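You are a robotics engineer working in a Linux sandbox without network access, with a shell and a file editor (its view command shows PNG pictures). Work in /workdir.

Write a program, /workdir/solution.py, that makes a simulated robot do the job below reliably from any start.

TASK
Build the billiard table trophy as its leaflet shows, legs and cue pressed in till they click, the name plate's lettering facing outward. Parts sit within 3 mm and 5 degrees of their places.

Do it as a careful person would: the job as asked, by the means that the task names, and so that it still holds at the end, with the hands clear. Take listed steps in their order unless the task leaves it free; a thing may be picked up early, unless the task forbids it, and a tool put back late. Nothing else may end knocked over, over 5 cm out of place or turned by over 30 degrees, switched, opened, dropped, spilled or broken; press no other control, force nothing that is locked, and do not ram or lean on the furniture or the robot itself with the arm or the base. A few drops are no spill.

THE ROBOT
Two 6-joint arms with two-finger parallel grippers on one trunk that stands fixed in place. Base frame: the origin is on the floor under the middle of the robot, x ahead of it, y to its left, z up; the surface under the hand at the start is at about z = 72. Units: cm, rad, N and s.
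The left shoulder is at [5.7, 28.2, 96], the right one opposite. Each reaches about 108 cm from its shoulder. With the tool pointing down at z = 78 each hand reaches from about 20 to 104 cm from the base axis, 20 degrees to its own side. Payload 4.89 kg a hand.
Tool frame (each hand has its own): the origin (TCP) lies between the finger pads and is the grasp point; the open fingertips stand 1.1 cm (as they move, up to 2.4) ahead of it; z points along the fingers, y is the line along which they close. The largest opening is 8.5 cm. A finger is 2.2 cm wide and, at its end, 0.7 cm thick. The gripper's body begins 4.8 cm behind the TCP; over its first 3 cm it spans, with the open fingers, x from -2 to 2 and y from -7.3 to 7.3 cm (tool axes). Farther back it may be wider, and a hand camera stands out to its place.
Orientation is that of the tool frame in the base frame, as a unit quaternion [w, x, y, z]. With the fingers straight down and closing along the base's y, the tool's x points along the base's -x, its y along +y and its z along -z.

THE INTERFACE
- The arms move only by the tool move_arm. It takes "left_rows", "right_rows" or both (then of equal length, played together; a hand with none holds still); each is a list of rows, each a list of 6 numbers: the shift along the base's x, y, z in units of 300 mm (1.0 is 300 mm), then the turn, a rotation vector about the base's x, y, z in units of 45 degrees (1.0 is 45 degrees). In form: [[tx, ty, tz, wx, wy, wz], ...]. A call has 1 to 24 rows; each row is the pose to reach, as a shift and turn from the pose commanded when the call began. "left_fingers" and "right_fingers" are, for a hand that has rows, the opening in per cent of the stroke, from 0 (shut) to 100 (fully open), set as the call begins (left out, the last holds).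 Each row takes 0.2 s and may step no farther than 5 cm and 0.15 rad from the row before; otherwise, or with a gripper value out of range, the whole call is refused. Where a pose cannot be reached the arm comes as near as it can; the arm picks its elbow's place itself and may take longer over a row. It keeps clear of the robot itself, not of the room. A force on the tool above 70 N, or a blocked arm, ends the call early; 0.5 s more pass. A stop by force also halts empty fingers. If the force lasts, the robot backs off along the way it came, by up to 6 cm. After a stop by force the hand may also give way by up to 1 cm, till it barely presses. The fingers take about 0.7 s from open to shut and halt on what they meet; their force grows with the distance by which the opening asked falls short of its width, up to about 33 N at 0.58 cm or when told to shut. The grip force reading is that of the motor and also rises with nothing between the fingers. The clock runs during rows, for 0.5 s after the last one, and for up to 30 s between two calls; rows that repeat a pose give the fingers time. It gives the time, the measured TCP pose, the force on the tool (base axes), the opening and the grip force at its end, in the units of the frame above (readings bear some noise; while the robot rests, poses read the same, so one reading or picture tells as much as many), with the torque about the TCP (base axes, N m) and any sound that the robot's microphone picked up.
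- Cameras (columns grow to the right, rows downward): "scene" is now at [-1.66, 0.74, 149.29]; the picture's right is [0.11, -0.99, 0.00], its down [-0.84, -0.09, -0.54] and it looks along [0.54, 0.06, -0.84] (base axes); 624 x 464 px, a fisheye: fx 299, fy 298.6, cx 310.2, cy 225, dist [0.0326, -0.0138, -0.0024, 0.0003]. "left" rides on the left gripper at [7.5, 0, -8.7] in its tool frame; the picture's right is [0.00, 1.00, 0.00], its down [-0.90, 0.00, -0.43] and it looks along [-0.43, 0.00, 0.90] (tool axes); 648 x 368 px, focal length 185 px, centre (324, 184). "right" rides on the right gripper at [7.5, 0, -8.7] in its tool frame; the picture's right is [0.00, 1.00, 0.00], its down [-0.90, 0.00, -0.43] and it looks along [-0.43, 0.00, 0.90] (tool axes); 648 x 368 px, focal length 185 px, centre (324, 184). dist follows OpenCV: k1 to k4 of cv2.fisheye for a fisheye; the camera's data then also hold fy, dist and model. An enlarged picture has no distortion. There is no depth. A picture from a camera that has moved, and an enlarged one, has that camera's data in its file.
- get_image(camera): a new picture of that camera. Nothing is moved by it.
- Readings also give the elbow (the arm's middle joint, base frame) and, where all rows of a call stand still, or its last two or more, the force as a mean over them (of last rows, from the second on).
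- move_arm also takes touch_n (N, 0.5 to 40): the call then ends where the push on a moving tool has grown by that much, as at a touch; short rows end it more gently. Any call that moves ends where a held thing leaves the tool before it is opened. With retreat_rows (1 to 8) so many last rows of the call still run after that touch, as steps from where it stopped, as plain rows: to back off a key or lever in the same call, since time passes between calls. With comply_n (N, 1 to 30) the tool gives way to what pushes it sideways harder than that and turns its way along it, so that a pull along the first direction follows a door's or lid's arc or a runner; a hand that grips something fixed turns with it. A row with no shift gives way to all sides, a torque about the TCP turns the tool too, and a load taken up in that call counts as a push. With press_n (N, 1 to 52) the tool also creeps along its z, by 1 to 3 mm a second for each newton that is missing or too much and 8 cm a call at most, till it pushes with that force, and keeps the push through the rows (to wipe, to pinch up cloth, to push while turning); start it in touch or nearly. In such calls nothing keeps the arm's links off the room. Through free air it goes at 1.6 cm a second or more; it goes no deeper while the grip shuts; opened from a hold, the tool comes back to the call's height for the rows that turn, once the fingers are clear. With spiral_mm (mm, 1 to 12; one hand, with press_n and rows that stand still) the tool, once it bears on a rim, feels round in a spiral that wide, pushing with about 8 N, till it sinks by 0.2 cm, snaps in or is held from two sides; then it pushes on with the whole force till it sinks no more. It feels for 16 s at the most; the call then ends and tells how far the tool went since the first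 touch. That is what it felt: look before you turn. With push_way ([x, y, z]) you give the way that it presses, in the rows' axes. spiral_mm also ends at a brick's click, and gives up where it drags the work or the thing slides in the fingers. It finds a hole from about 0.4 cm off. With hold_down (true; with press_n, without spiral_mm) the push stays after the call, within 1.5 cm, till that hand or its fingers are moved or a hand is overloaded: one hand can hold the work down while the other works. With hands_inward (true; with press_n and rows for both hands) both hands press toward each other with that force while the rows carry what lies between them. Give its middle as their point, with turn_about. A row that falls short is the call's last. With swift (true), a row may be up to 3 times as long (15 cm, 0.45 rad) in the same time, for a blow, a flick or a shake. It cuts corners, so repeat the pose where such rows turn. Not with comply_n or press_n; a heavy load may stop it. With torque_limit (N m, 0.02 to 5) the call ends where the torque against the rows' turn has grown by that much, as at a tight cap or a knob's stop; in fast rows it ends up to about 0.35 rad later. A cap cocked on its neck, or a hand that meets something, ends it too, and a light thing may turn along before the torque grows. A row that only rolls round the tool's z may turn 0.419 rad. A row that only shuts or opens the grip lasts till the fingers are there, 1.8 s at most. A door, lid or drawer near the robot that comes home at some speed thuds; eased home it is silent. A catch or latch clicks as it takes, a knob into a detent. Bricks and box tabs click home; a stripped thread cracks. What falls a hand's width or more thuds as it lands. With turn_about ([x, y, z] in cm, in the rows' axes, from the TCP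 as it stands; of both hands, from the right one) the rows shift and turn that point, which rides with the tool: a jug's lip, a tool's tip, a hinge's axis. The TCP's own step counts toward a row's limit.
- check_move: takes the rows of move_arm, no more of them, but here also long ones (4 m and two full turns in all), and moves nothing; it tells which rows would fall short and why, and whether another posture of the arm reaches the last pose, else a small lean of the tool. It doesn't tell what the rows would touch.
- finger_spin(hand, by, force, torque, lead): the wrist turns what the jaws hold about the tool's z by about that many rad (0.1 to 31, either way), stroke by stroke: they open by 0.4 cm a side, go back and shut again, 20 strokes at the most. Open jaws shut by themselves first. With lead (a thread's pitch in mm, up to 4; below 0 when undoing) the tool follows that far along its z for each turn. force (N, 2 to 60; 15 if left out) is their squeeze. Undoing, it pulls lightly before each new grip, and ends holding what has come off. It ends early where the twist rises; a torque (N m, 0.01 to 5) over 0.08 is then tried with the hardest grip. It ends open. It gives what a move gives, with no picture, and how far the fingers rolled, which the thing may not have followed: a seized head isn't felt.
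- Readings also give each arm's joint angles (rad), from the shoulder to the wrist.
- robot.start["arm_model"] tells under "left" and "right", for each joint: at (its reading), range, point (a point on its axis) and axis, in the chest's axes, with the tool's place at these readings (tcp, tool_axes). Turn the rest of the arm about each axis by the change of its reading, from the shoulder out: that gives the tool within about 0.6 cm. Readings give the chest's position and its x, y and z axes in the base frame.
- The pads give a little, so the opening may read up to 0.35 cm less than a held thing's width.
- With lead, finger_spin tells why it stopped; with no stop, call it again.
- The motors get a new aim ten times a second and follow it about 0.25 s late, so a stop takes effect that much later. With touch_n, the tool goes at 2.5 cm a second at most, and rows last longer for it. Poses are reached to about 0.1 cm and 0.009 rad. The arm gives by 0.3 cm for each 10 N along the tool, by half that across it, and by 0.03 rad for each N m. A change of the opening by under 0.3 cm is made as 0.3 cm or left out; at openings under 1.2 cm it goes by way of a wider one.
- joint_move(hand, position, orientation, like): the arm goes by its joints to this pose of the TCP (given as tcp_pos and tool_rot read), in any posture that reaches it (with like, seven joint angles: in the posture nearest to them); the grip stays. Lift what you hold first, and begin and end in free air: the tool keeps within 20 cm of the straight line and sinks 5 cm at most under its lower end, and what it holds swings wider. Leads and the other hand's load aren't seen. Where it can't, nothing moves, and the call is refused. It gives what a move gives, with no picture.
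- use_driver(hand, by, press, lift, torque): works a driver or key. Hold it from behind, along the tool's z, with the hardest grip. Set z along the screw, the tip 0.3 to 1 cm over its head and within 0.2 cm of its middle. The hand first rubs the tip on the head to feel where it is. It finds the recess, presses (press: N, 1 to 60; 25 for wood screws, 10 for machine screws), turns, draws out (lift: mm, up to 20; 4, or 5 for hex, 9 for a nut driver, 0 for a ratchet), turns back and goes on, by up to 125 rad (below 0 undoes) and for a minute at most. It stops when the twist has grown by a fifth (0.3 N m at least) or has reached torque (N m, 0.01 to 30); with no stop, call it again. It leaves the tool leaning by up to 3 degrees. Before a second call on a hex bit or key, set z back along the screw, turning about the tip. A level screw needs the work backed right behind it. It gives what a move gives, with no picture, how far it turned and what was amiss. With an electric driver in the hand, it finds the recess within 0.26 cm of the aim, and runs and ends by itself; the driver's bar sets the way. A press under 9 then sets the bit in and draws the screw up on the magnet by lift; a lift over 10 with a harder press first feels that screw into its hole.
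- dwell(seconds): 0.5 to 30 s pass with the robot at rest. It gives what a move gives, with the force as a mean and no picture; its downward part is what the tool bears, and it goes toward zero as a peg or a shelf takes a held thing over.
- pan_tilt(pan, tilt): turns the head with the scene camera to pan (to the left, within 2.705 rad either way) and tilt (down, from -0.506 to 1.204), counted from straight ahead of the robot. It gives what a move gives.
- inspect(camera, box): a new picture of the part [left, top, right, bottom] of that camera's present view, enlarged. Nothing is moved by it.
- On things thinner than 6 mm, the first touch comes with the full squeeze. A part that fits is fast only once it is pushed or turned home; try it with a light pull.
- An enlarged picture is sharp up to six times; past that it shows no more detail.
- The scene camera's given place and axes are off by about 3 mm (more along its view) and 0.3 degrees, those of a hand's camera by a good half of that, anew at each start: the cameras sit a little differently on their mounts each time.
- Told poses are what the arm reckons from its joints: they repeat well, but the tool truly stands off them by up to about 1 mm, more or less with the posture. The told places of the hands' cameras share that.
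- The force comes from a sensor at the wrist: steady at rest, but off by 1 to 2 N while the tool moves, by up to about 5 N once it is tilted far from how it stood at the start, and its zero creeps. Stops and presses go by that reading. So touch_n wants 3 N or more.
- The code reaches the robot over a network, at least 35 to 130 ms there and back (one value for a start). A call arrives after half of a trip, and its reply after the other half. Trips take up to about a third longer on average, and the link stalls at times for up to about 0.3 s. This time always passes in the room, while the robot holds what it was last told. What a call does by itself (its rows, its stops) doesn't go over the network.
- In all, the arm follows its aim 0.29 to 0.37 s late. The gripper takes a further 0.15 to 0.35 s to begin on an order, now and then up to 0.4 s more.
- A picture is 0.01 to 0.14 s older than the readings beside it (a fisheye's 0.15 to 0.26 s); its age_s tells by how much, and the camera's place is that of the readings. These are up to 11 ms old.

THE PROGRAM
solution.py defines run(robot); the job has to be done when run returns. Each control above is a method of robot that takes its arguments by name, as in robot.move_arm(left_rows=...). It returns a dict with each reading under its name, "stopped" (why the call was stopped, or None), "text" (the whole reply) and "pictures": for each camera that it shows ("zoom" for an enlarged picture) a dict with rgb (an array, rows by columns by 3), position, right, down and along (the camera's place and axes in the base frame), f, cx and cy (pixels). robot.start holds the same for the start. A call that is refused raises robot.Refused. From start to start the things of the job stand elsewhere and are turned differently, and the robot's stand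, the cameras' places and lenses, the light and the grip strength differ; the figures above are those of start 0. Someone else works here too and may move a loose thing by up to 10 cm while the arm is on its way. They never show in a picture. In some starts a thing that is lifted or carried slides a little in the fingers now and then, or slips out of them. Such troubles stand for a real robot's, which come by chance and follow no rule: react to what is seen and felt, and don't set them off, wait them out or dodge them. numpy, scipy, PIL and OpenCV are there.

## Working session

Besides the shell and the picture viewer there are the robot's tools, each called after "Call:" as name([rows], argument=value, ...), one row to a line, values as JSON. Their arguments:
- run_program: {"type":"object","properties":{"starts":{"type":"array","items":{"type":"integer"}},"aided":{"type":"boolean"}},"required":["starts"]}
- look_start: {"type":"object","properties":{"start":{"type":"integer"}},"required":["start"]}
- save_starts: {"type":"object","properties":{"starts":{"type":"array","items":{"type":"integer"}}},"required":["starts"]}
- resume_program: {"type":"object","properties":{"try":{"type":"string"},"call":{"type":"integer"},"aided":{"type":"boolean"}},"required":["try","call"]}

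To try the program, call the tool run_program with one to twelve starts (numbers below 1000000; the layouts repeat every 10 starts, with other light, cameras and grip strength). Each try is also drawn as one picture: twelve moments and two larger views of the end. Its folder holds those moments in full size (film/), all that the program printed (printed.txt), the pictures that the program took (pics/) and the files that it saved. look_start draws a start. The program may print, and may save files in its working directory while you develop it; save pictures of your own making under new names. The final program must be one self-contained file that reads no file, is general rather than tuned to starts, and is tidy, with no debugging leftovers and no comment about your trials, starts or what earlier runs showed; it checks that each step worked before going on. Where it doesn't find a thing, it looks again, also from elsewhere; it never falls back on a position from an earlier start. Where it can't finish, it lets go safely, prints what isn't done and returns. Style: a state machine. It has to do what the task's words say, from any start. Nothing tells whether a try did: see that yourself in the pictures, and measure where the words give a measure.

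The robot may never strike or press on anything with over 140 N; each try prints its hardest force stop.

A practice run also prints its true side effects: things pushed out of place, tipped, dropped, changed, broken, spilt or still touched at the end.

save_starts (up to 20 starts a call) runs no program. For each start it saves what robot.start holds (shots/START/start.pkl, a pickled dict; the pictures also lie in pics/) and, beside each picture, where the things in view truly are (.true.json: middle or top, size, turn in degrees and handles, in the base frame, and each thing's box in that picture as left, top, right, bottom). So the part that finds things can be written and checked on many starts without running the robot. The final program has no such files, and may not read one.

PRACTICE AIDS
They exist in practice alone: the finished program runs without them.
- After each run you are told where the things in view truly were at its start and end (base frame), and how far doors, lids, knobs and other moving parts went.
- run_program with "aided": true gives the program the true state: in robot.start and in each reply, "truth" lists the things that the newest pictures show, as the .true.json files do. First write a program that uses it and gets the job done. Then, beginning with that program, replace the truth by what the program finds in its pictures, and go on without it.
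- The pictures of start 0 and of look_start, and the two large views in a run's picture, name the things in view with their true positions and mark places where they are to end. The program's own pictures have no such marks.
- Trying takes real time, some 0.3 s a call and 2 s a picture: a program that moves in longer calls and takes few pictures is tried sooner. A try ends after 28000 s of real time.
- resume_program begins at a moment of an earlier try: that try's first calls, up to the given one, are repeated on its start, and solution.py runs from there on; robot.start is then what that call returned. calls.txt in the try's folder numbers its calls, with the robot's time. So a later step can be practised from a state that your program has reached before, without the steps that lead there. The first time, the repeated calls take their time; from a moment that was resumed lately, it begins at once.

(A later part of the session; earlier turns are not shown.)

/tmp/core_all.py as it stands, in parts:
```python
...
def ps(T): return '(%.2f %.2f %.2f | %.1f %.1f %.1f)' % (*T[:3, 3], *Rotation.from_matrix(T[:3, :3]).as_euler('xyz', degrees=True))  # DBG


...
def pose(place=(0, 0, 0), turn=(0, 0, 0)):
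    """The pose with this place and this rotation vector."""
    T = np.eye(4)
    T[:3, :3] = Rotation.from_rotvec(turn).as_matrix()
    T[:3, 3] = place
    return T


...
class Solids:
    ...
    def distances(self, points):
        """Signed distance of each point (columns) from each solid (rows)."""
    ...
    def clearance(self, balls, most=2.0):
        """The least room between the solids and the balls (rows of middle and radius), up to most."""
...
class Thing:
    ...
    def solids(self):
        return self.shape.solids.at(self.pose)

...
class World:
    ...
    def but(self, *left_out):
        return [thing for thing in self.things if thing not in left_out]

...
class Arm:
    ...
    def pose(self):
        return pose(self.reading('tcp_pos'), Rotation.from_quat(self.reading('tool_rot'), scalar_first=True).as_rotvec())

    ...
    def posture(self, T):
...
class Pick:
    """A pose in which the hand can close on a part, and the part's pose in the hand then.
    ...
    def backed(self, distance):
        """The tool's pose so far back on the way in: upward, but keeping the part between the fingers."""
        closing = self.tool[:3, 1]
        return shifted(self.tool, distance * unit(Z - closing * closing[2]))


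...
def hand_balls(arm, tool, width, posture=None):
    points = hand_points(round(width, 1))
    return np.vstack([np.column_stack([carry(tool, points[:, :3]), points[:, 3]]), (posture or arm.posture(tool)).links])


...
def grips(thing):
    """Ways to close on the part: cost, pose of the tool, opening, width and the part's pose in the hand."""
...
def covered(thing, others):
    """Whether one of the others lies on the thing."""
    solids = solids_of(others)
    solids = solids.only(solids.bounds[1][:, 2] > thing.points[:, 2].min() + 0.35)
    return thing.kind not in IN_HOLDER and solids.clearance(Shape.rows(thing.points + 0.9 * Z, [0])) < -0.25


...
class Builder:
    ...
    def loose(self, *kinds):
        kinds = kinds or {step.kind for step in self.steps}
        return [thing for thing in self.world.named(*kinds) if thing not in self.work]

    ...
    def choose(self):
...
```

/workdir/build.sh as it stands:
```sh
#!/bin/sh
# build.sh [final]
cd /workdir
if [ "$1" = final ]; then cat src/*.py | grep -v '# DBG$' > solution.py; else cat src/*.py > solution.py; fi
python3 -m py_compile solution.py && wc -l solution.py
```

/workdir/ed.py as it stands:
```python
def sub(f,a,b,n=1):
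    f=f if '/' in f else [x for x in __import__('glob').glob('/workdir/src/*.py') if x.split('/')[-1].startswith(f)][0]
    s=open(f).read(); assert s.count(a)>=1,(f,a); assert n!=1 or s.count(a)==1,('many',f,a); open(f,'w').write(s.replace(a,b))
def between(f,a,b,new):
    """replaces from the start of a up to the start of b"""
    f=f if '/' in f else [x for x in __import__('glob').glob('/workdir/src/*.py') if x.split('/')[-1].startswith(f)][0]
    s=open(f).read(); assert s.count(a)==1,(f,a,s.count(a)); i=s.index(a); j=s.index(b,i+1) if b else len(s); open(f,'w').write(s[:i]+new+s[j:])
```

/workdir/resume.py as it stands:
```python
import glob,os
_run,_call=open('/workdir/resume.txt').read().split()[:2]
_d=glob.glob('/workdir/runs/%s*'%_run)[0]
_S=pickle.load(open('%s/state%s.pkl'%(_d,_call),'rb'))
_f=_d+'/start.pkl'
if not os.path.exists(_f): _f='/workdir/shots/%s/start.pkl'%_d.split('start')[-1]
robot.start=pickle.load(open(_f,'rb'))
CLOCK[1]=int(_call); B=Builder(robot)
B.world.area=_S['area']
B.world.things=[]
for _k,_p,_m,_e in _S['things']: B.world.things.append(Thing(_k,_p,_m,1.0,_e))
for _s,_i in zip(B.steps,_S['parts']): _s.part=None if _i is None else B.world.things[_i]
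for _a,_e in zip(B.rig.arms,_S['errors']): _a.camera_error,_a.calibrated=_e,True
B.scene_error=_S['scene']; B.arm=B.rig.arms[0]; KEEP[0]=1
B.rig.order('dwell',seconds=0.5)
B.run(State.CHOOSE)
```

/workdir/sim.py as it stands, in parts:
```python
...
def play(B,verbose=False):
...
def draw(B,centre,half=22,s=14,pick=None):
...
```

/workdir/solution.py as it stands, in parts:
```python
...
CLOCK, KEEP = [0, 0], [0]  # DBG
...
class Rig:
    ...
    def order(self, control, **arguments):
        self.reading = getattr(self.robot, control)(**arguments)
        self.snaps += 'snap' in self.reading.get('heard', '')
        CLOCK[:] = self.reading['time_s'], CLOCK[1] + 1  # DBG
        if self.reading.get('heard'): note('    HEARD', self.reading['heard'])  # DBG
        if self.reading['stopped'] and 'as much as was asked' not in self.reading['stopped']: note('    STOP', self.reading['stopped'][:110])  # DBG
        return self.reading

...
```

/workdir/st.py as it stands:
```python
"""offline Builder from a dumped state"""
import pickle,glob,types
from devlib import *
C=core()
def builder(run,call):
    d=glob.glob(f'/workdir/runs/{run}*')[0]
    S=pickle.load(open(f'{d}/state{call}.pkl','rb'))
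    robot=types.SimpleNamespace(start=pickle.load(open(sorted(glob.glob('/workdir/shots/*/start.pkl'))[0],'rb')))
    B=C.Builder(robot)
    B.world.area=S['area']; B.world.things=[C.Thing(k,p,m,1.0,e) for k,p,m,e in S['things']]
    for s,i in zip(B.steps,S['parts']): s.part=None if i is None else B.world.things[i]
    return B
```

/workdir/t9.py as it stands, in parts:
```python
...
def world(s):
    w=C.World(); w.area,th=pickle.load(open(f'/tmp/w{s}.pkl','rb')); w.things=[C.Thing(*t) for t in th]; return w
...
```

```bash
cd /workdir; python3 - <<'EOF'
from sim import *
B=builder('016_start4',173); 
for t in B.world.things: t.exact=True
print(play(B,False))
B=builder('016_start4',173); B.failed=lambda w,s:s; B.loose('leg')[0].exact=True; B.choose(); print(C.ps(B.pick.tool),B.pick.cost,B.aside)
EOF
for r in runs/01[0-7]*; do grep -B7 "left the tool" $r/log.txt | grep -v "== \|work\|near\|pick\|there" | cut -c1-120 | sed "s#^#${r:5} #"; done 2>/dev/null | grep -v "017_start5" | tail -40
```

```text
['STUCK yellow ball []']
(95.31 29.94 75.10 | -171.0 -30.0 -118.0) 6.33673645678893 False
010_start0  90 176.2   gauged [-0.04 -0.01  0.13]
010_start0  95 182.4   placed (-0.04 -0.08 0.19 | -0.2 0.0 -0.0) merit 0.89 [-0.08  0.04  0.19]
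010_start0  99 191.6     push 81.19 0.00 0.61
010_start0 100 193.1     STOP stopped in row 2 (left hand): the held thing left the tool; the commanded pose is now the measured on
010_start0 --
010_start0 300 434.9   down (-0.01 -0.07 -0.03 | -0.0 0.1 0.1)
010_start0 301 436.3   width 2.31 2.27 32.90 [-1.9, 0.1, -0.5]
010_start0 303 438.3   held 0 [0.85 0.85 0.85] (0.07 -0.04 0.01 | 1.0 -0.0 -1.2)
010_start0 303 438.3   place (48.99 41.07 75.04 | 180.0 -37.8 178.5) drop 0 cost 0.34
010_start0 306 447.9   held 0 [0.88 0.88 0.88] (0.10 0.08 0.07 | -0.1 -0.1 0.1)
010_start0 307 449.7     STOP stopped in row 5 (left hand): the held thing left the tool; the commanded pose is now the measured on
010_start0 310 453.2   aligned [0.12 0.04 1.76]
010_start0 311 454.3     STOP stopped in row 3 (left hand): the force on the tool passed its limit at 75 N (the readings are from a
010_start0 311 454.3   insert 4.00 left 1.81 [0.1  0.1  1.81] [-2.8, -0.4, 7.8]
010_start0 312 455.4     STOP stopped in row 2 (left hand): the held thing left the tool; the commanded pose is now the measured on
016_start0 286 495.3   down (0.04 0.03 -0.03 | -0.3 -0.1 -0.2) width 6.01 5.96 32.50 [0.1, -0.2, 0.2]
016_start0 287 497.1     STOP stopped in row 7 (right hand): the held thing left the tool; the commanded pose is now the measured o
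016_start1  36  98.8   down (0.01 0.01 -0.01 | 0.2 -0.1 -0.1) width 2.28 2.27 30.60 [0.6, 1.1, -1.9]
016_start1  38 101.0   held 0 [0.89 0.89 0.88] (-0.04 0.03 0.00 | -0.0 0.0 0.0)
016_start1  38 101.0   place (71.74 11.67 78.65 | 179.9 44.1 162.2) drop 0 cost 0.43
016_start1  39 103.9     HEARD thud
016_start1  39 103.9     STOP stopped in row 10 (left hand): the held thing left the tool; the commanded pose is now the measured o
016_start2 184 319.1   down (-0.04 -0.06 -0.00 | -0.3 -0.4 -0.4) width 1.80 1.80 30.80 [0.3, -1.0, 0.3]
016_start2 186 321.2   held 0 [0.78 0.77 0.8 ] (-0.05 0.01 0.05 | 0.3 0.1 0.1)
016_start2 186 321.2   place (68.97 -0.28 81.34 | 179.7 0.0 -90.0) drop 0 cost 0.17
016_start2 187 322.9     STOP stopped in row 6 (right hand): the held thing left the tool; the commanded pose is now the measured o
016_start2 --
016_start2 290 473.4   down (0.03 -0.01 0.04 | 0.3 0.1 -0.3) width 6.00 5.96 30.70 [0.1, -0.7, 0.4]
016_start2 292 475.6   held 0 [0.94 0.93 0.94] (0.00 0.02 -0.03 | -0.4 -0.2 0.3)
016_start2 292 475.6   place (64.55 -6.30 82.21 | -179.4 -0.0 -179.6) drop 0 cost 0.16
016_start2 293 477.8     STOP stopped in row 7 (left hand): the held thing left the tool; the commanded pose is now the measured on
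016_start2 --
016_start2 449 700.7   down (-0.00 0.02 0.01 | 0.3 -0.3 -0.3) width 2.20 2.16 30.80 [0.2, -0.7, 0.9]
016_start2 451 702.8   held 0 [0.92 0.92 0.92] (-0.01 0.01 0.03 | 0.2 0.1 0.2)
016_start2 451 702.8   place (68.75 -0.33 83.79 | 179.7 -0.0 -89.9) drop 0 cost 0.18
016_start2 452 705.1     HEARD thud
016_start2 452 705.1     STOP stopped in row 8 (right hand): the held thing left the tool; the commanded pose is now the measured o
017_start8 216 388.0   down (0.04 0.01 0.01 | -0.1 -0.1 0.2) width 1.80 1.80 38.30 [-0.4, -0.2, 2.7]
017_start8 217 390.0     STOP stopped in row 7 (right hand): the held thing left the tool; the commanded pose is now the measured o
```

```bash
cd /workdir; PYTHONPATH=. python3 - <<'EOF'
from ed import *
sub('f',"        self.reading = getattr(self.robot, control)(**arguments)\n","        if CLOCK[1] > 1400: raise SystemError('too many calls')  # DBG\n        self.reading = getattr(self.robot, control)(**arguments)\n")
EOF
./build.sh; cp solution.py v/sol_018.py
```

```text
2115 solution.py
```

Call:
run_program(starts=[5,6,7,9])

```text
start 5: the program ran to its end; ended at 891 s after 583 calls; force stops 0; side effects: none; picture: runs/018_start5/film.png
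truly, at the start (base frame, cm): marble trophy plinth middle [79.1, 10.9, 73.3], turned -86.0 degrees; pinned trophy beam middle [66.1, -12.0, 73.9], turned 11.0 degrees; end slate middle [95.8, 18.8, 72.4], turned -85.0 degrees; short cushion rail middle [69.2, -20.1, 72.7], turned -91.0 degrees; long cushion rail middle [80.4, -16.9, 72.7], turned -91.0 degrees; pinned trophy beam middle [53.9, -2.2, 73.9], turned 28.0 degrees; end slate middle [95.0, 0.5, 72.4], turned -90.0 degrees; short cushion rail middle [95.9, -10.0, 72.7], turned 66.0 degrees; long cushion rail middle [86.7, -15.2, 72.7], turned -91.0 degrees; middle slate middle [95.4, 8.2, 72.4], turned -88.0 degrees; white trophy ball middle [103.4, 37.0, 73.1], turned -10.0 degrees; red trophy ball middle [60.1, 20.0, 73.1], turned -30.0 degrees; yellow trophy ball middle [83.1, 26.9, 74.9], turned -17.0 degrees; brass name plate middle [91.4, 32.8, 74.3], turned -85.0 degrees; turned trophy leg middle [73.3, 35.6, 75.7], turned -85.0 degrees; turned trophy leg middle [62.0, 12.3, 73.1], turned 94.0 degrees
truly, at the end (base frame, cm): marble trophy plinth middle [79.1, 10.9, 73.3], turned -86.0 degrees; pinned trophy beam middle [76.1, 10.7, 80.5], turned 93.0 degrees; end slate middle [80.1, 17.0, 80.6], turned 93.0 degrees; short cushion rail middle [80.0, 19.0, 81.8], turned 94.0 degrees; long cushion rail middle [84.7, 11.3, 81.8], turned -86.0 degrees; pinned trophy beam middle [84.9, 11.2, 80.5], turned 93.0 degrees; end slate middle [80.8, 5.0, 80.6], turned -86.0 degrees; short cushion rail middle [81.0, 3.0, 81.8], turned -87.0 degrees; long cushion rail middle [76.3, 10.8, 81.8], turned 94.0 degrees; middle slate middle [80.5, 11.0, 80.6], turned 94.0 degrees; white trophy ball middle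 [103.4, 37.0, 73.1], turned -10.0 degrees; red trophy ball middle [60.1, 20.0, 73.1], turned -30.0 degrees; yellow trophy ball middle [83.1, 26.9, 74.9], turned -17.0 degrees; brass name plate middle [91.4, 32.8, 74.3], turned -85.0 degrees; turned trophy leg middle [84.5, 17.9, 76.5], turned -145.0 degrees; turned trophy leg middle [75.7, 17.3, 76.5], turned 178.0 degrees
left rail: no grip
left rail: not where it was
white ball: no free grip from here
white ball: no free grip
white ball: no free grip from here
white ball: no free grip
white ball: no free grip from here
white ball: no free grip
white ball: no free grip from here
white ball: no free grip
white ball: no free grip from here
white ball: no free grip
white ball: no free grip from here
white ball: no free grip
white ball: no free grip from here
white ball: no free grip
white ball: no free grip from here
Not done: white ball, red ball, yellow ball, cue, name plate

start 6: the program ran to its end; ended at 1042 s after 646 calls; force stops 0; side effects: none; picture: runs/018_start6/film.png
truly, at the start (base frame, cm): marble trophy plinth middle [68.2, -0.3, 73.3], turned -90.0 degrees; pinned trophy beam middle [47.8, -18.8, 73.9], turned -26.0 degrees; end slate middle [83.9, 7.8, 72.4], turned -94.0 degrees; short cushion rail middle [80.6, -23.1, 72.7], turned -3.0 degrees; long cushion rail middle [71.6, -25.0, 72.7], turned -91.0 degrees; pinned trophy beam middle [65.1, -26.2, 73.9], turned -93.0 degrees; end slate middle [84.5, -10.2, 72.4], turned 75.0 degrees; short cushion rail middle [91.3, -31.3, 72.7], turned 126.0 degrees; long cushion rail middle [75.6, -25.5, 72.7], turned -90.0 degrees; middle slate middle [85.3, -0.7, 72.4], turned -91.0 degrees; white trophy ball middle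 [81.7, -8.7, 74.0], turned -37.0 degrees; red trophy ball middle [51.3, 12.6, 73.1], turned 83.0 degrees; yellow trophy ball middle [75.4, 25.8, 74.9], turned -118.0 degrees; brass name plate middle [79.8, 22.5, 74.3], turned -90.0 degrees; turned trophy leg middle [96.1, 25.9, 73.1], turned -16.0 degrees; turned trophy leg middle [57.2, 18.8, 73.1], turned 138.0 degrees
truly, at the end (base frame, cm): marble trophy plinth middle [68.2, -0.3, 73.3], turned -90.0 degrees; pinned trophy beam middle [65.2, -0.3, 80.5], turned -90.0 degrees; end slate middle [69.6, 5.6, 80.6], turned 90.0 degrees; short cushion rail middle [69.6, 7.6, 81.8], turned 90.0 degrees; long cushion rail middle [65.4, -0.4, 81.8], turned 90.0 degrees; pinned trophy beam middle [74.0, -0.3, 80.5], turned -90.0 degrees; end slate middle [69.7, -6.3, 80.6], turned -90.0 degrees; short cushion rail middle [69.7, -8.4, 81.8], turned -90.0 degrees; long cushion rail middle [73.8, -0.4, 81.8], turned -90.0 degrees; middle slate middle [69.6, -0.3, 80.6], turned -90.0 degrees; white trophy ball middle [71.0, 4.6, 81.9], turned 115.0 degrees; red trophy ball middle [69.6, -0.3, 81.9], turned 127.0 degrees; yellow trophy ball middle [68.3, -5.3, 81.9], turned -42.0 degrees; brass name plate middle [61.8, -0.3, 75.1], turned -90.0 degrees; turned trophy leg middle [65.2, 6.3, 76.5], turned -167.0 degrees; turned trophy leg middle [74.0, -6.9, 76.5], turned 159.0 degrees
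front right leg: the leg has to be moved first
right slate: the white ball has to be moved first
The trophy is built.

start 7: the program ran to its end; ended at 1235 s after 798 calls; force stops 0; side effects: none; picture: runs/018_start7/film.png
truly, at the start (base frame, cm): marble trophy plinth middle [68.2, -5.3, 73.3], turned -90.0 degrees; pinned trophy beam middle [59.9, -27.9, 73.9], turned -92.0 degrees; end slate middle [85.8, 3.7, 72.4], turned -91.0 degrees; short cushion rail middle [80.1, -28.8, 72.7], turned -2.0 degrees; long cushion rail middle [41.3, -10.4, 72.7], turned -50.0 degrees; pinned trophy beam middle [64.8, -29.4, 73.9], turned -81.0 degrees; end slate middle [84.4, -15.8, 72.4], turned 155.0 degrees; short cushion rail middle [94.0, -32.1, 72.7], turned 87.0 degrees; long cushion rail middle [73.4, -30.0, 72.7], turned 72.0 degrees; middle slate middle [84.1, -4.9, 72.4], turned -87.0 degrees; white trophy ball middle [78.5, -9.0, 73.1], turned 92.0 degrees; red trophy ball middle [88.6, 29.0, 73.1], turned -129.0 degrees; yellow trophy ball middle [51.8, 3.3, 73.1], turned 90.0 degrees; brass name plate middle [79.8, 17.5, 74.3], turned -90.0 degrees; turned trophy leg middle [91.8, 22.1, 73.1], turned 89.0 degrees; turned trophy leg middle [66.3, 8.9, 73.1], turned -111.0 degrees
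truly, at the end (base frame, cm): marble trophy plinth middle [68.2, -5.3, 73.3], turned -90.0 degrees; pinned trophy beam middle [74.0, -5.3, 80.5], turned -90.0 degrees; end slate middle [69.6, -11.3, 80.6], turned -90.0 degrees; short cushion rail middle [69.6, 2.7, 81.8], turned 90.0 degrees; long cushion rail middle [65.4, -5.4, 81.8], turned 90.0 degrees; pinned trophy beam middle [65.2, -5.3, 80.5], turned 90.0 degrees; end slate middle [69.6, 0.7, 80.6], turned 90.0 degrees; short cushion rail middle [69.6, -13.4, 81.8], turned -90.0 degrees; long cushion rail middle [73.8, -5.4, 81.8], turned -90.0 degrees; middle slate middle [69.6, -5.4, 80.6], turned -90.0 degrees; white trophy ball middle [78.5, -9.0, 73.1], turned 92.0 degrees; red trophy ball middle [88.6, 29.0, 73.1], turned -129.0 degrees; yellow trophy ball middle [51.8, 3.3, 73.1], turned 90.0 degrees; brass name plate middle [79.8, 17.5, 74.3], turned -90.0 degrees; turned trophy leg middle [65.2, 1.3, 76.5], turned -163.0 degrees; turned trophy leg middle [65.2, -11.9, 76.5], turned 94.0 degrees
rear left leg: no grip
rear left leg: not where it was
rear right leg: no free grip from here
rear right leg: the leg has to be moved first
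front left leg: the leg has to be moved first
front right leg: the leg has to be moved first
front right leg: the leg has to be moved first
front right leg: the leg has to be moved first
front right leg: no grip
front right leg: no grip
front right leg: no free grip from here
front right leg: the leg has to be moved first
front right leg: no free grip from here
front right leg: the leg has to be moved first
white ball: no grip
white ball: no grip
white ball: no grip
white ball: no grip
white ball: no grip
white ball: no free grip from here
white ball: no free grip
white ball: no grip
white ball: no grip
white ball: no grip
white ball: no grip
white ball: no grip
white ball: no free grip from here
white ball: no free grip
white ball: no grip
Not done: white ball, red ball, yellow ball, cue, name plate

start 9: the program ran to its end; ended at 511 s after 417 calls; force stops 0; side effects: none; picture: runs/018_start9/film.png
truly, at the start (base frame, cm): marble trophy plinth middle [78.7, 5.4, 73.3], turned -92.0 degrees; pinned trophy beam middle [63.0, -17.0, 73.9], turned -148.0 degrees; end slate middle [95.0, 13.9, 72.4], turned -90.0 degrees; short cushion rail middle [94.9, -7.7, 72.7], turned 165.0 degrees; long cushion rail middle [78.5, -21.4, 72.7], turned -92.0 degrees; pinned trophy beam middle [74.3, -20.0, 73.9], turned -90.0 degrees; end slate middle [58.4, 3.1, 72.4], turned -134.0 degrees; short cushion rail middle [97.6, -22.1, 72.7], turned -158.0 degrees; long cushion rail middle [86.4, -21.1, 72.7], turned -95.0 degrees; middle slate middle [94.8, 2.8, 72.4], turned -87.0 degrees; white trophy ball middle [62.3, 29.3, 73.1], turned 155.0 degrees; red trophy ball middle [98.3, 22.5, 73.1], turned 7.0 degrees; yellow trophy ball middle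 [61.9, 19.4, 73.1], turned 58.0 degrees; brass name plate middle [89.3, 27.0, 74.3], turned -90.0 degrees; turned trophy leg middle [71.6, 31.4, 75.7], turned -90.0 degrees; turned trophy leg middle [63.4, -2.5, 73.1], turned -48.0 degrees
truly, at the end (base frame, cm): marble trophy plinth middle [78.7, 5.4, 73.3], turned -92.0 degrees; pinned trophy beam middle [84.6, 5.2, 80.5], turned 88.0 degrees; end slate middle [95.0, 13.9, 72.4], turned -90.0 degrees; short cushion rail middle [94.9, -7.7, 72.7], turned 165.0 degrees; long cushion rail middle [78.5, -21.4, 72.7], turned -92.0 degrees; pinned trophy beam middle [75.7, 5.5, 80.5], turned -92.0 degrees; end slate middle [80.3, 11.4, 80.6], turned 88.0 degrees; short cushion rail middle [97.6, -22.1, 72.7], turned -158.0 degrees; long cushion rail middle [86.4, -21.1, 72.7], turned -95.0 degrees; middle slate middle [94.8, 2.8, 72.4], turned -87.0 degrees; white trophy ball middle [62.3, 29.3, 73.1], turned 155.0 degrees; red trophy ball middle [98.3, 22.5, 73.1], turned 7.0 degrees; yellow trophy ball middle [61.9, 19.4, 73.1], turned 58.0 degrees; brass name plate middle [89.3, 27.0, 74.3], turned -90.0 degrees; turned trophy leg middle [84.7, 11.8, 76.5], turned 178.0 degrees; turned trophy leg middle [75.5, -1.1, 76.5], turned 100.0 degrees
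right slate: no free grip from here
right slate: no free grip
right slate: no free grip
right slate: no free grip
right slate: no free grip
right slate: no free grip
right slate: no free grip
right slate: no free grip
right slate: no free grip
right slate: no free grip
right slate: no free grip
right slate: no free grip
right slate: no free grip
right slate: no free grip
right slate: no free grip
Not done: right slate, middle slate, left rail, right rail, rear rail, front rail, white ball, red ball, yellow ball, cue, name plate
```

```bash
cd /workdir
f(){ awk -v a=$2 -v b=$3 '$1>=a && $1<=b' runs/018_start$1/log.txt | grep -v "== \|work q" | cut -c1-160; }
echo 5; grep -n "CHOOSE white" runs/018_start5/log.txt | head -1; f 5 480 505 | tail -9; echo 7; f 7 200 330 | grep -v "held\|place\|push\|HEARD\|align\|insert\|gauged\|there"; echo; grep -A22 -m1 "CHOOSE white" runs/018_start7/log.txt | grep -v "== " | cut -c1-150; echo 9; grep -A12 -m1 "CHOOSE right slate" runs/018_start9/log.txt | grep -v "== " | cut -c1-150
```

```text
5
384:486 750.4 == CHOOSE white ball
486 750.4   pick left white ball (102.53 36.67 74.88 | 180.0 12.0 180.0) cost 8.74
490 764.4   near white ball (103.35 36.91 73.11 | 0.0 0.0 -0.0) merit 0.81 moved [0.18 0.24 0.02] free 0.81 [ 0.02  0.   -0.03]
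490 764.4 !! no free grip from here
490 764.4 !! no free grip
500 771.4   found white ball (103.35 36.96 73.10 | 0.0 0.0 0.1) 0.78
500 771.4   pick left white ball (102.80 36.41 74.86 | 180.0 36.0 -135.0) cost 9.79
503 779.4   near white ball (103.38 36.91 73.10 | -0.0 0.0 0.1) merit 0.80 moved [ 0.03 -0.05 -0.  ] free 0.80 [ 0.02  0.02 -0.03]
503 779.4 !! no free grip from here
503 779.4 !! no free grip
7
201 348.2   down (0.02 -0.02 0.00 | -0.1 0.2 -0.2) width 2.26 2.27 30.50 [3.0, -0.6, 1.8]
227 386.9   pressed True felt 0.05
231 390.1   pick left leg (70.51 8.88 74.79 | 180.0 0.0 90.0) cost -3.95
231 390.1 !! the leg has to be moved first
234 396.4   near leg (68.86 7.10 73.13 | 0.2 89.0 145.9) merit 0.83 moved [-0.01 -0.03 -0.  ] free 0.83 [-0.  0.  0.]
234 396.4   pick (70.50 8.85 74.79 | 180.0 0.0 90.0) cost -3.97 open 0.00 [-12.3   0.    0. ]
241 411.8   nudged [-4.2   0.02  0.  ] 0.00 [-0.1, 0.6, -0.5]
252 417.8   found leg (65.55 7.13 73.17 | 0.7 88.9 154.7) 0.74
252 417.8   pick left leg (67.57 8.49 74.83 | 180.0 0.0 90.0) cost -4.06
252 417.8 !! the leg has to be moved first
255 426.1   near leg (65.57 7.13 73.11 | 0.7 89.0 154.9) merit 0.82 moved [ 0.01 -0.01 -0.06] free 0.82 [-0. -0. -0.]
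255 426.1   pick (67.58 8.48 74.77 | 180.0 0.0 90.0) cost -4.07 open 0.00 [-9.3  0.   0. ]
262 440.1   nudged [-1.53  0.07  0.  ] 0.05 [0.1, 0.8, -0.4]
273 446.1   found leg (64.91 7.11 73.17 | 0.2 89.0 153.2) 0.73
273 446.1   pick left leg (66.94 8.52 74.83 | 180.0 0.0 90.0) cost -4.26
273 446.1 !! the leg has to be moved first
276 454.9   near leg (64.96 7.12 73.11 | 0.2 89.0 153.4) merit 0.81 moved [ 0.05 -0.   -0.07] free 0.81 [-0. -0. -0.]
276 454.9   pick (67.00 8.52 74.77 | 180.0 0.0 90.0) cost -4.28 open 0.00 [-8.3  0.   0. ]
283 469.1   nudged [-1.86  0.03  0.  ] 0.05 [-0.2, 0.6, -0.9]
294 475.1   found leg (64.17 7.11 73.15 | -0.1 88.9 151.8) 0.78
294 475.1   pick right leg (59.23 9.39 75.01 | -171.0 -45.0 -28.2) cost 7.45
299 489.3   near leg (64.17 7.19 73.14 | -0.1 88.9 151.7) merit 0.75 moved [ 0.    0.08 -0.01] free 0.75 [ 0.  0. -0.]
299 489.3   pick (59.53 9.30 75.21 | -171.0 -30.0 -28.2) cost 8.08 open 2.72 None
305 498.9   short (0.47 -0.03 -0.76 | -0.3 0.1 0.1)
306 501.0 !! no grip
309 502.1   near leg (64.20 7.18 73.10 | -0.1 89.0 151.8) merit 0.76 moved [ 0.02 -0.01 -0.04] free 0.75 [ 0.    0.   -0.01]
309 502.1   pick (59.55 9.29 75.17 | -171.0 -30.0 -28.1) cost 8.08 open 2.72 None
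315 511.4   short (0.45 -0.00 -0.84 | 0.1 0.2 0.2)
316 513.5 !! no grip
319 514.6   near leg (64.21 7.20 73.12 | -0.1 89.1 151.7) merit 0.79 moved [0.01 0.02 0.01] free 0.78 [ 0. -0.  0.]
319 514.6 !! no free grip from here
319 514.6   pick left leg (65.98 8.66 74.77 | 180.0 0.0 90.0) cost -4.19
319 514.6 !! the leg has to be moved first
324 530.9   near leg (64.19 7.12 73.08 | -0.1 89.0 151.9) merit 0.79 moved [-0.03 -0.09 -0.03] free 0.79 [-0. -0. -0.]
324 530.9   pick (65.95 8.57 74.74 | 180.0 0.0 90.0) cost -4.25 open 0.00 [-7.3  0.   0. ]

654 1022.2   pick right white ball (78.81 -8.93 75.00 | 180.0 -12.0 180.0) cost 4.33
657 1031.2   near white ball (78.55 -8.94 73.13 | -0.0 0.0 0.3) merit 0.86 moved [-0.02 -0.02  0.  ] free 0.86 [-0.   -0.    0.01]
657 1031.2   pick (78.79 -8.94 75.00 | 180.0 -12.0 180.0) cost 4.33 open 3.10 None
664 1043.4   there 0.00 0.00 [0. 0. 0.]
664 1043.4   short (0.01 -0.03 -0.08 | -0.3 -0.3 -0.0)
665 1045.6 !! no grip
668 1046.7   near white ball (78.55 -8.93 73.13 | -0.0 0.0 0.3) merit 0.89 moved [0.   0.01 0.  ] free 0.89 [-0.01 -0.    0.02]
668 1046.7   pick (78.80 -8.93 75.00 | 180.0 -12.0 180.0) cost 4.33 open 3.10 None
675 1059.0   there 0.00 0.00 [0. 0. 0.]
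675 1059.0   short (-0.03 0.00 0.06 | 0.0 -0.3 -0.1)
676 1061.4 !! no grip
679 1062.5   near white ball (78.55 -8.94 73.14 | -0.0 0.0 0.3) merit 0.87 moved [ 0.   -0.01  0.  ] free 0.87 [-0.   -0.    0.01]
679 1062.5   pick (78.80 -8.94 75.00 | 180.0 -12.0 180.0) cost 4.33 open 3.10 None
686 1074.7   there 0.00 0.00 [0. 0. 0.]
686 1074.7   short (0.01 0.03 -0.04 | 0.1 0.2 -0.1)
687 1076.9 !! no grip
9
282 445.2   pick left end slate (93.27 13.77 74.09 | -180.0 0.0 179.9) cost 7.11
285 447.8   near end slate (94.99 13.90 71.96 | -0.4 -0.1 -90.0) merit 0.96 moved [ 0.22  0.13 -0.01] free 0.96 [-0.  0.  0.]
285 447.8 !! no free grip from here
285 447.8 !! no free grip
295 450.4   found end slate (94.98 13.91 71.96 | -0.4 -0.1 -90.0) 0.96
295 450.4 !! no free grip
305 454.4   found end slate (94.97 13.89 71.94 | -0.4 -0.0 -90.1) 0.95
```

```bash
cd /workdir; cat > t21.py <<'EOF'
from sim import *
def why(B,part,n=7):
    print(C.ps(part.pose),'covered',C.covered(part,B.world.but(part,*B.work)),[(t.kind,np.round(t.pose[:2,3],1).tolist()) for t in B.world.but(part,*B.work) if t.solids.distances(part.points).min()<10])
    rows=[]; near=[t for t in B.world.but(part) if t.solids.distances(part.points).min()<30]
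    for cost,tool,opening,width,held in C.grips(part):
      if opening-width>0.5: continue
      for arm in B.rig.arms:
        p=C.Pick(arm,part,tool,opening,width,held,0); way=[p.backed(d) for d in (0,2,4.5)]
        st=max(arm.posture(T).stretch for T in way); sp=max(abs(arm.posture(T).spin) for T in way)
        if st>83: continue
        cl={}; hb=[C.hand_balls(arm,T,opening) for T in way]
        for t in near: cl[t.kind]=min(cl.get(t.kind,9),min(t.solids.clearance(h) for h in hb))
        cl['bench']=(hb[0][:,2]-hb[0][:,3]).min()-72
        rows.append((min(min(cl.values()),81.1-st,2.97-sp),arm.name,C.ps(tool),width,round(st,1),round(sp,2),{k:round(float(v),2) for k,v in cl.items() if v<0.3}))
    for r in sorted(rows,key=lambda r:-r[0])[:n]: print('%.2f'%r[0],*r[1:])
if __name__=='__main__':
    B=builder('018_start9',285); why(B,B.loose('end slate')[0]); ims=[draw(B,(92,14))]
    B=builder('018_start5',490); why(B,B.loose('white ball')[0]); ims.append(draw(B,(100,37)))
    cv2.imwrite('/tmp/m.png',np.hstack(ims))
EOF
python3 t21.py
```

```text
(94.99 13.90 71.96 | -0.4 -0.1 -90.0) covered False [('holder', [82.5, 28.3]), ('leaflet', [103.6, 10.9]), ('middle slate', [94.8, 2.8]), ('red ball', [98.0, 22.3]), ('plate', [89.3, 27.1])]
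-0.00 left (93.28 13.90 74.25 | 179.9 -12.0 -0.0) 5.96 76.2 2.97 {'bench': 0.24}
-0.00 left (94.78 13.90 74.25 | 179.9 -12.0 -0.0) 5.96 77.6 2.97 {'bench': 0.24}
-0.01 left (96.28 13.90 74.25 | 179.9 -12.0 -0.0) 5.96 79.1 2.98 {'bench': 0.24}
-0.01 left (96.00 13.90 74.34 | 179.9 -24.0 0.0) 5.96 74.8 2.98 {'bench': 0.24}
-0.09 left (93.49 13.90 74.06 | 179.9 0.0 -0.0) 5.96 81.2 2.98 {'bench': 0.25}
-0.10 left (94.51 13.90 74.34 | 179.9 -24.0 0.0) 5.96 73.4 2.98 {'end slate': -0.1, 'beam': 0.06, 'bench': 0.24}
-0.34 left (93.49 13.90 74.06 | -179.9 0.0 180.0) 5.96 81.2 0.16 {'beam': -0.34, 'bench': 0.25}
(103.35 36.91 73.11 | 0.0 0.0 -0.0) covered False [('holder', [84.5, 33.4]), ('leaflet', [103.3, 9.6]), ('score board', [92.9, 53.0]), ('cue', [95.8, 39.3])]
-0.02 left (102.47 36.03 74.84 | 180.0 36.0 -135.0) 2.2 78.1 0.71 {'cue': -0.02, 'bench': 0.26}
-0.02 left (102.47 36.03 74.84 | 180.0 -36.0 45.0) 2.2 78.1 2.43 {'cue': -0.02, 'bench': 0.26}
-0.04 left (102.99 36.56 74.94 | -180.0 24.0 -135.0) 2.2 80.4 0.73 {'leaflet': 0.22, 'cue': -0.04}
-0.04 left (102.99 36.56 74.94 | 180.0 -24.0 45.0) 2.2 80.4 2.41 {'leaflet': 0.22, 'cue': -0.04}
-0.06 left (102.80 36.37 74.87 | 180.0 36.0 -135.0) 2.2 78.4 0.71 {'leaflet': 0.21, 'cue': -0.06, 'bench': 0.29}
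-0.06 left (102.80 36.37 74.87 | 180.0 -36.0 45.0) 2.2 78.4 2.44 {'leaflet': 0.21, 'cue': -0.06, 'bench': 0.29}
-0.07 left (102.70 36.26 74.90 | -180.0 24.0 -135.0) 2.2 80.1 0.73 {'cue': -0.07, 'bench': 0.26}
```

View /tmp/m.png

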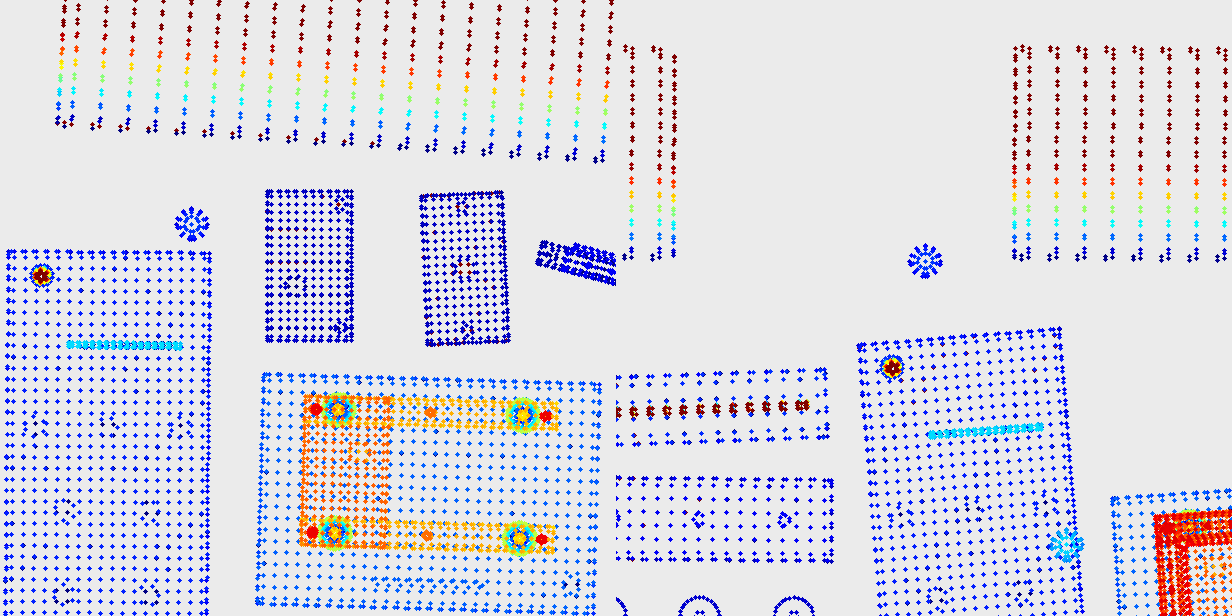

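```bash
cd /workdir; wc -l src/*; cat build.sh
```

```text
    87 src/a_head.py
   336 src/b_shapes.py
   288 src/c_vision.py
   192 src/d_find.py
    86 src/e_world.py
   220 src/f_arm.py
   296 src/g_plan.py
    50 src/h_steps.py
   560 src/i_build.py
  2115 total
#!/bin/sh
# build.sh [final]
cd /workdir
if [ "$1" = final ]; then cat src/*.py | grep -v '# DBG$' > solution.py; else cat src/*.py > solution.py; fi
python3 -m py_compile solution.py && wc -l solution.py
```

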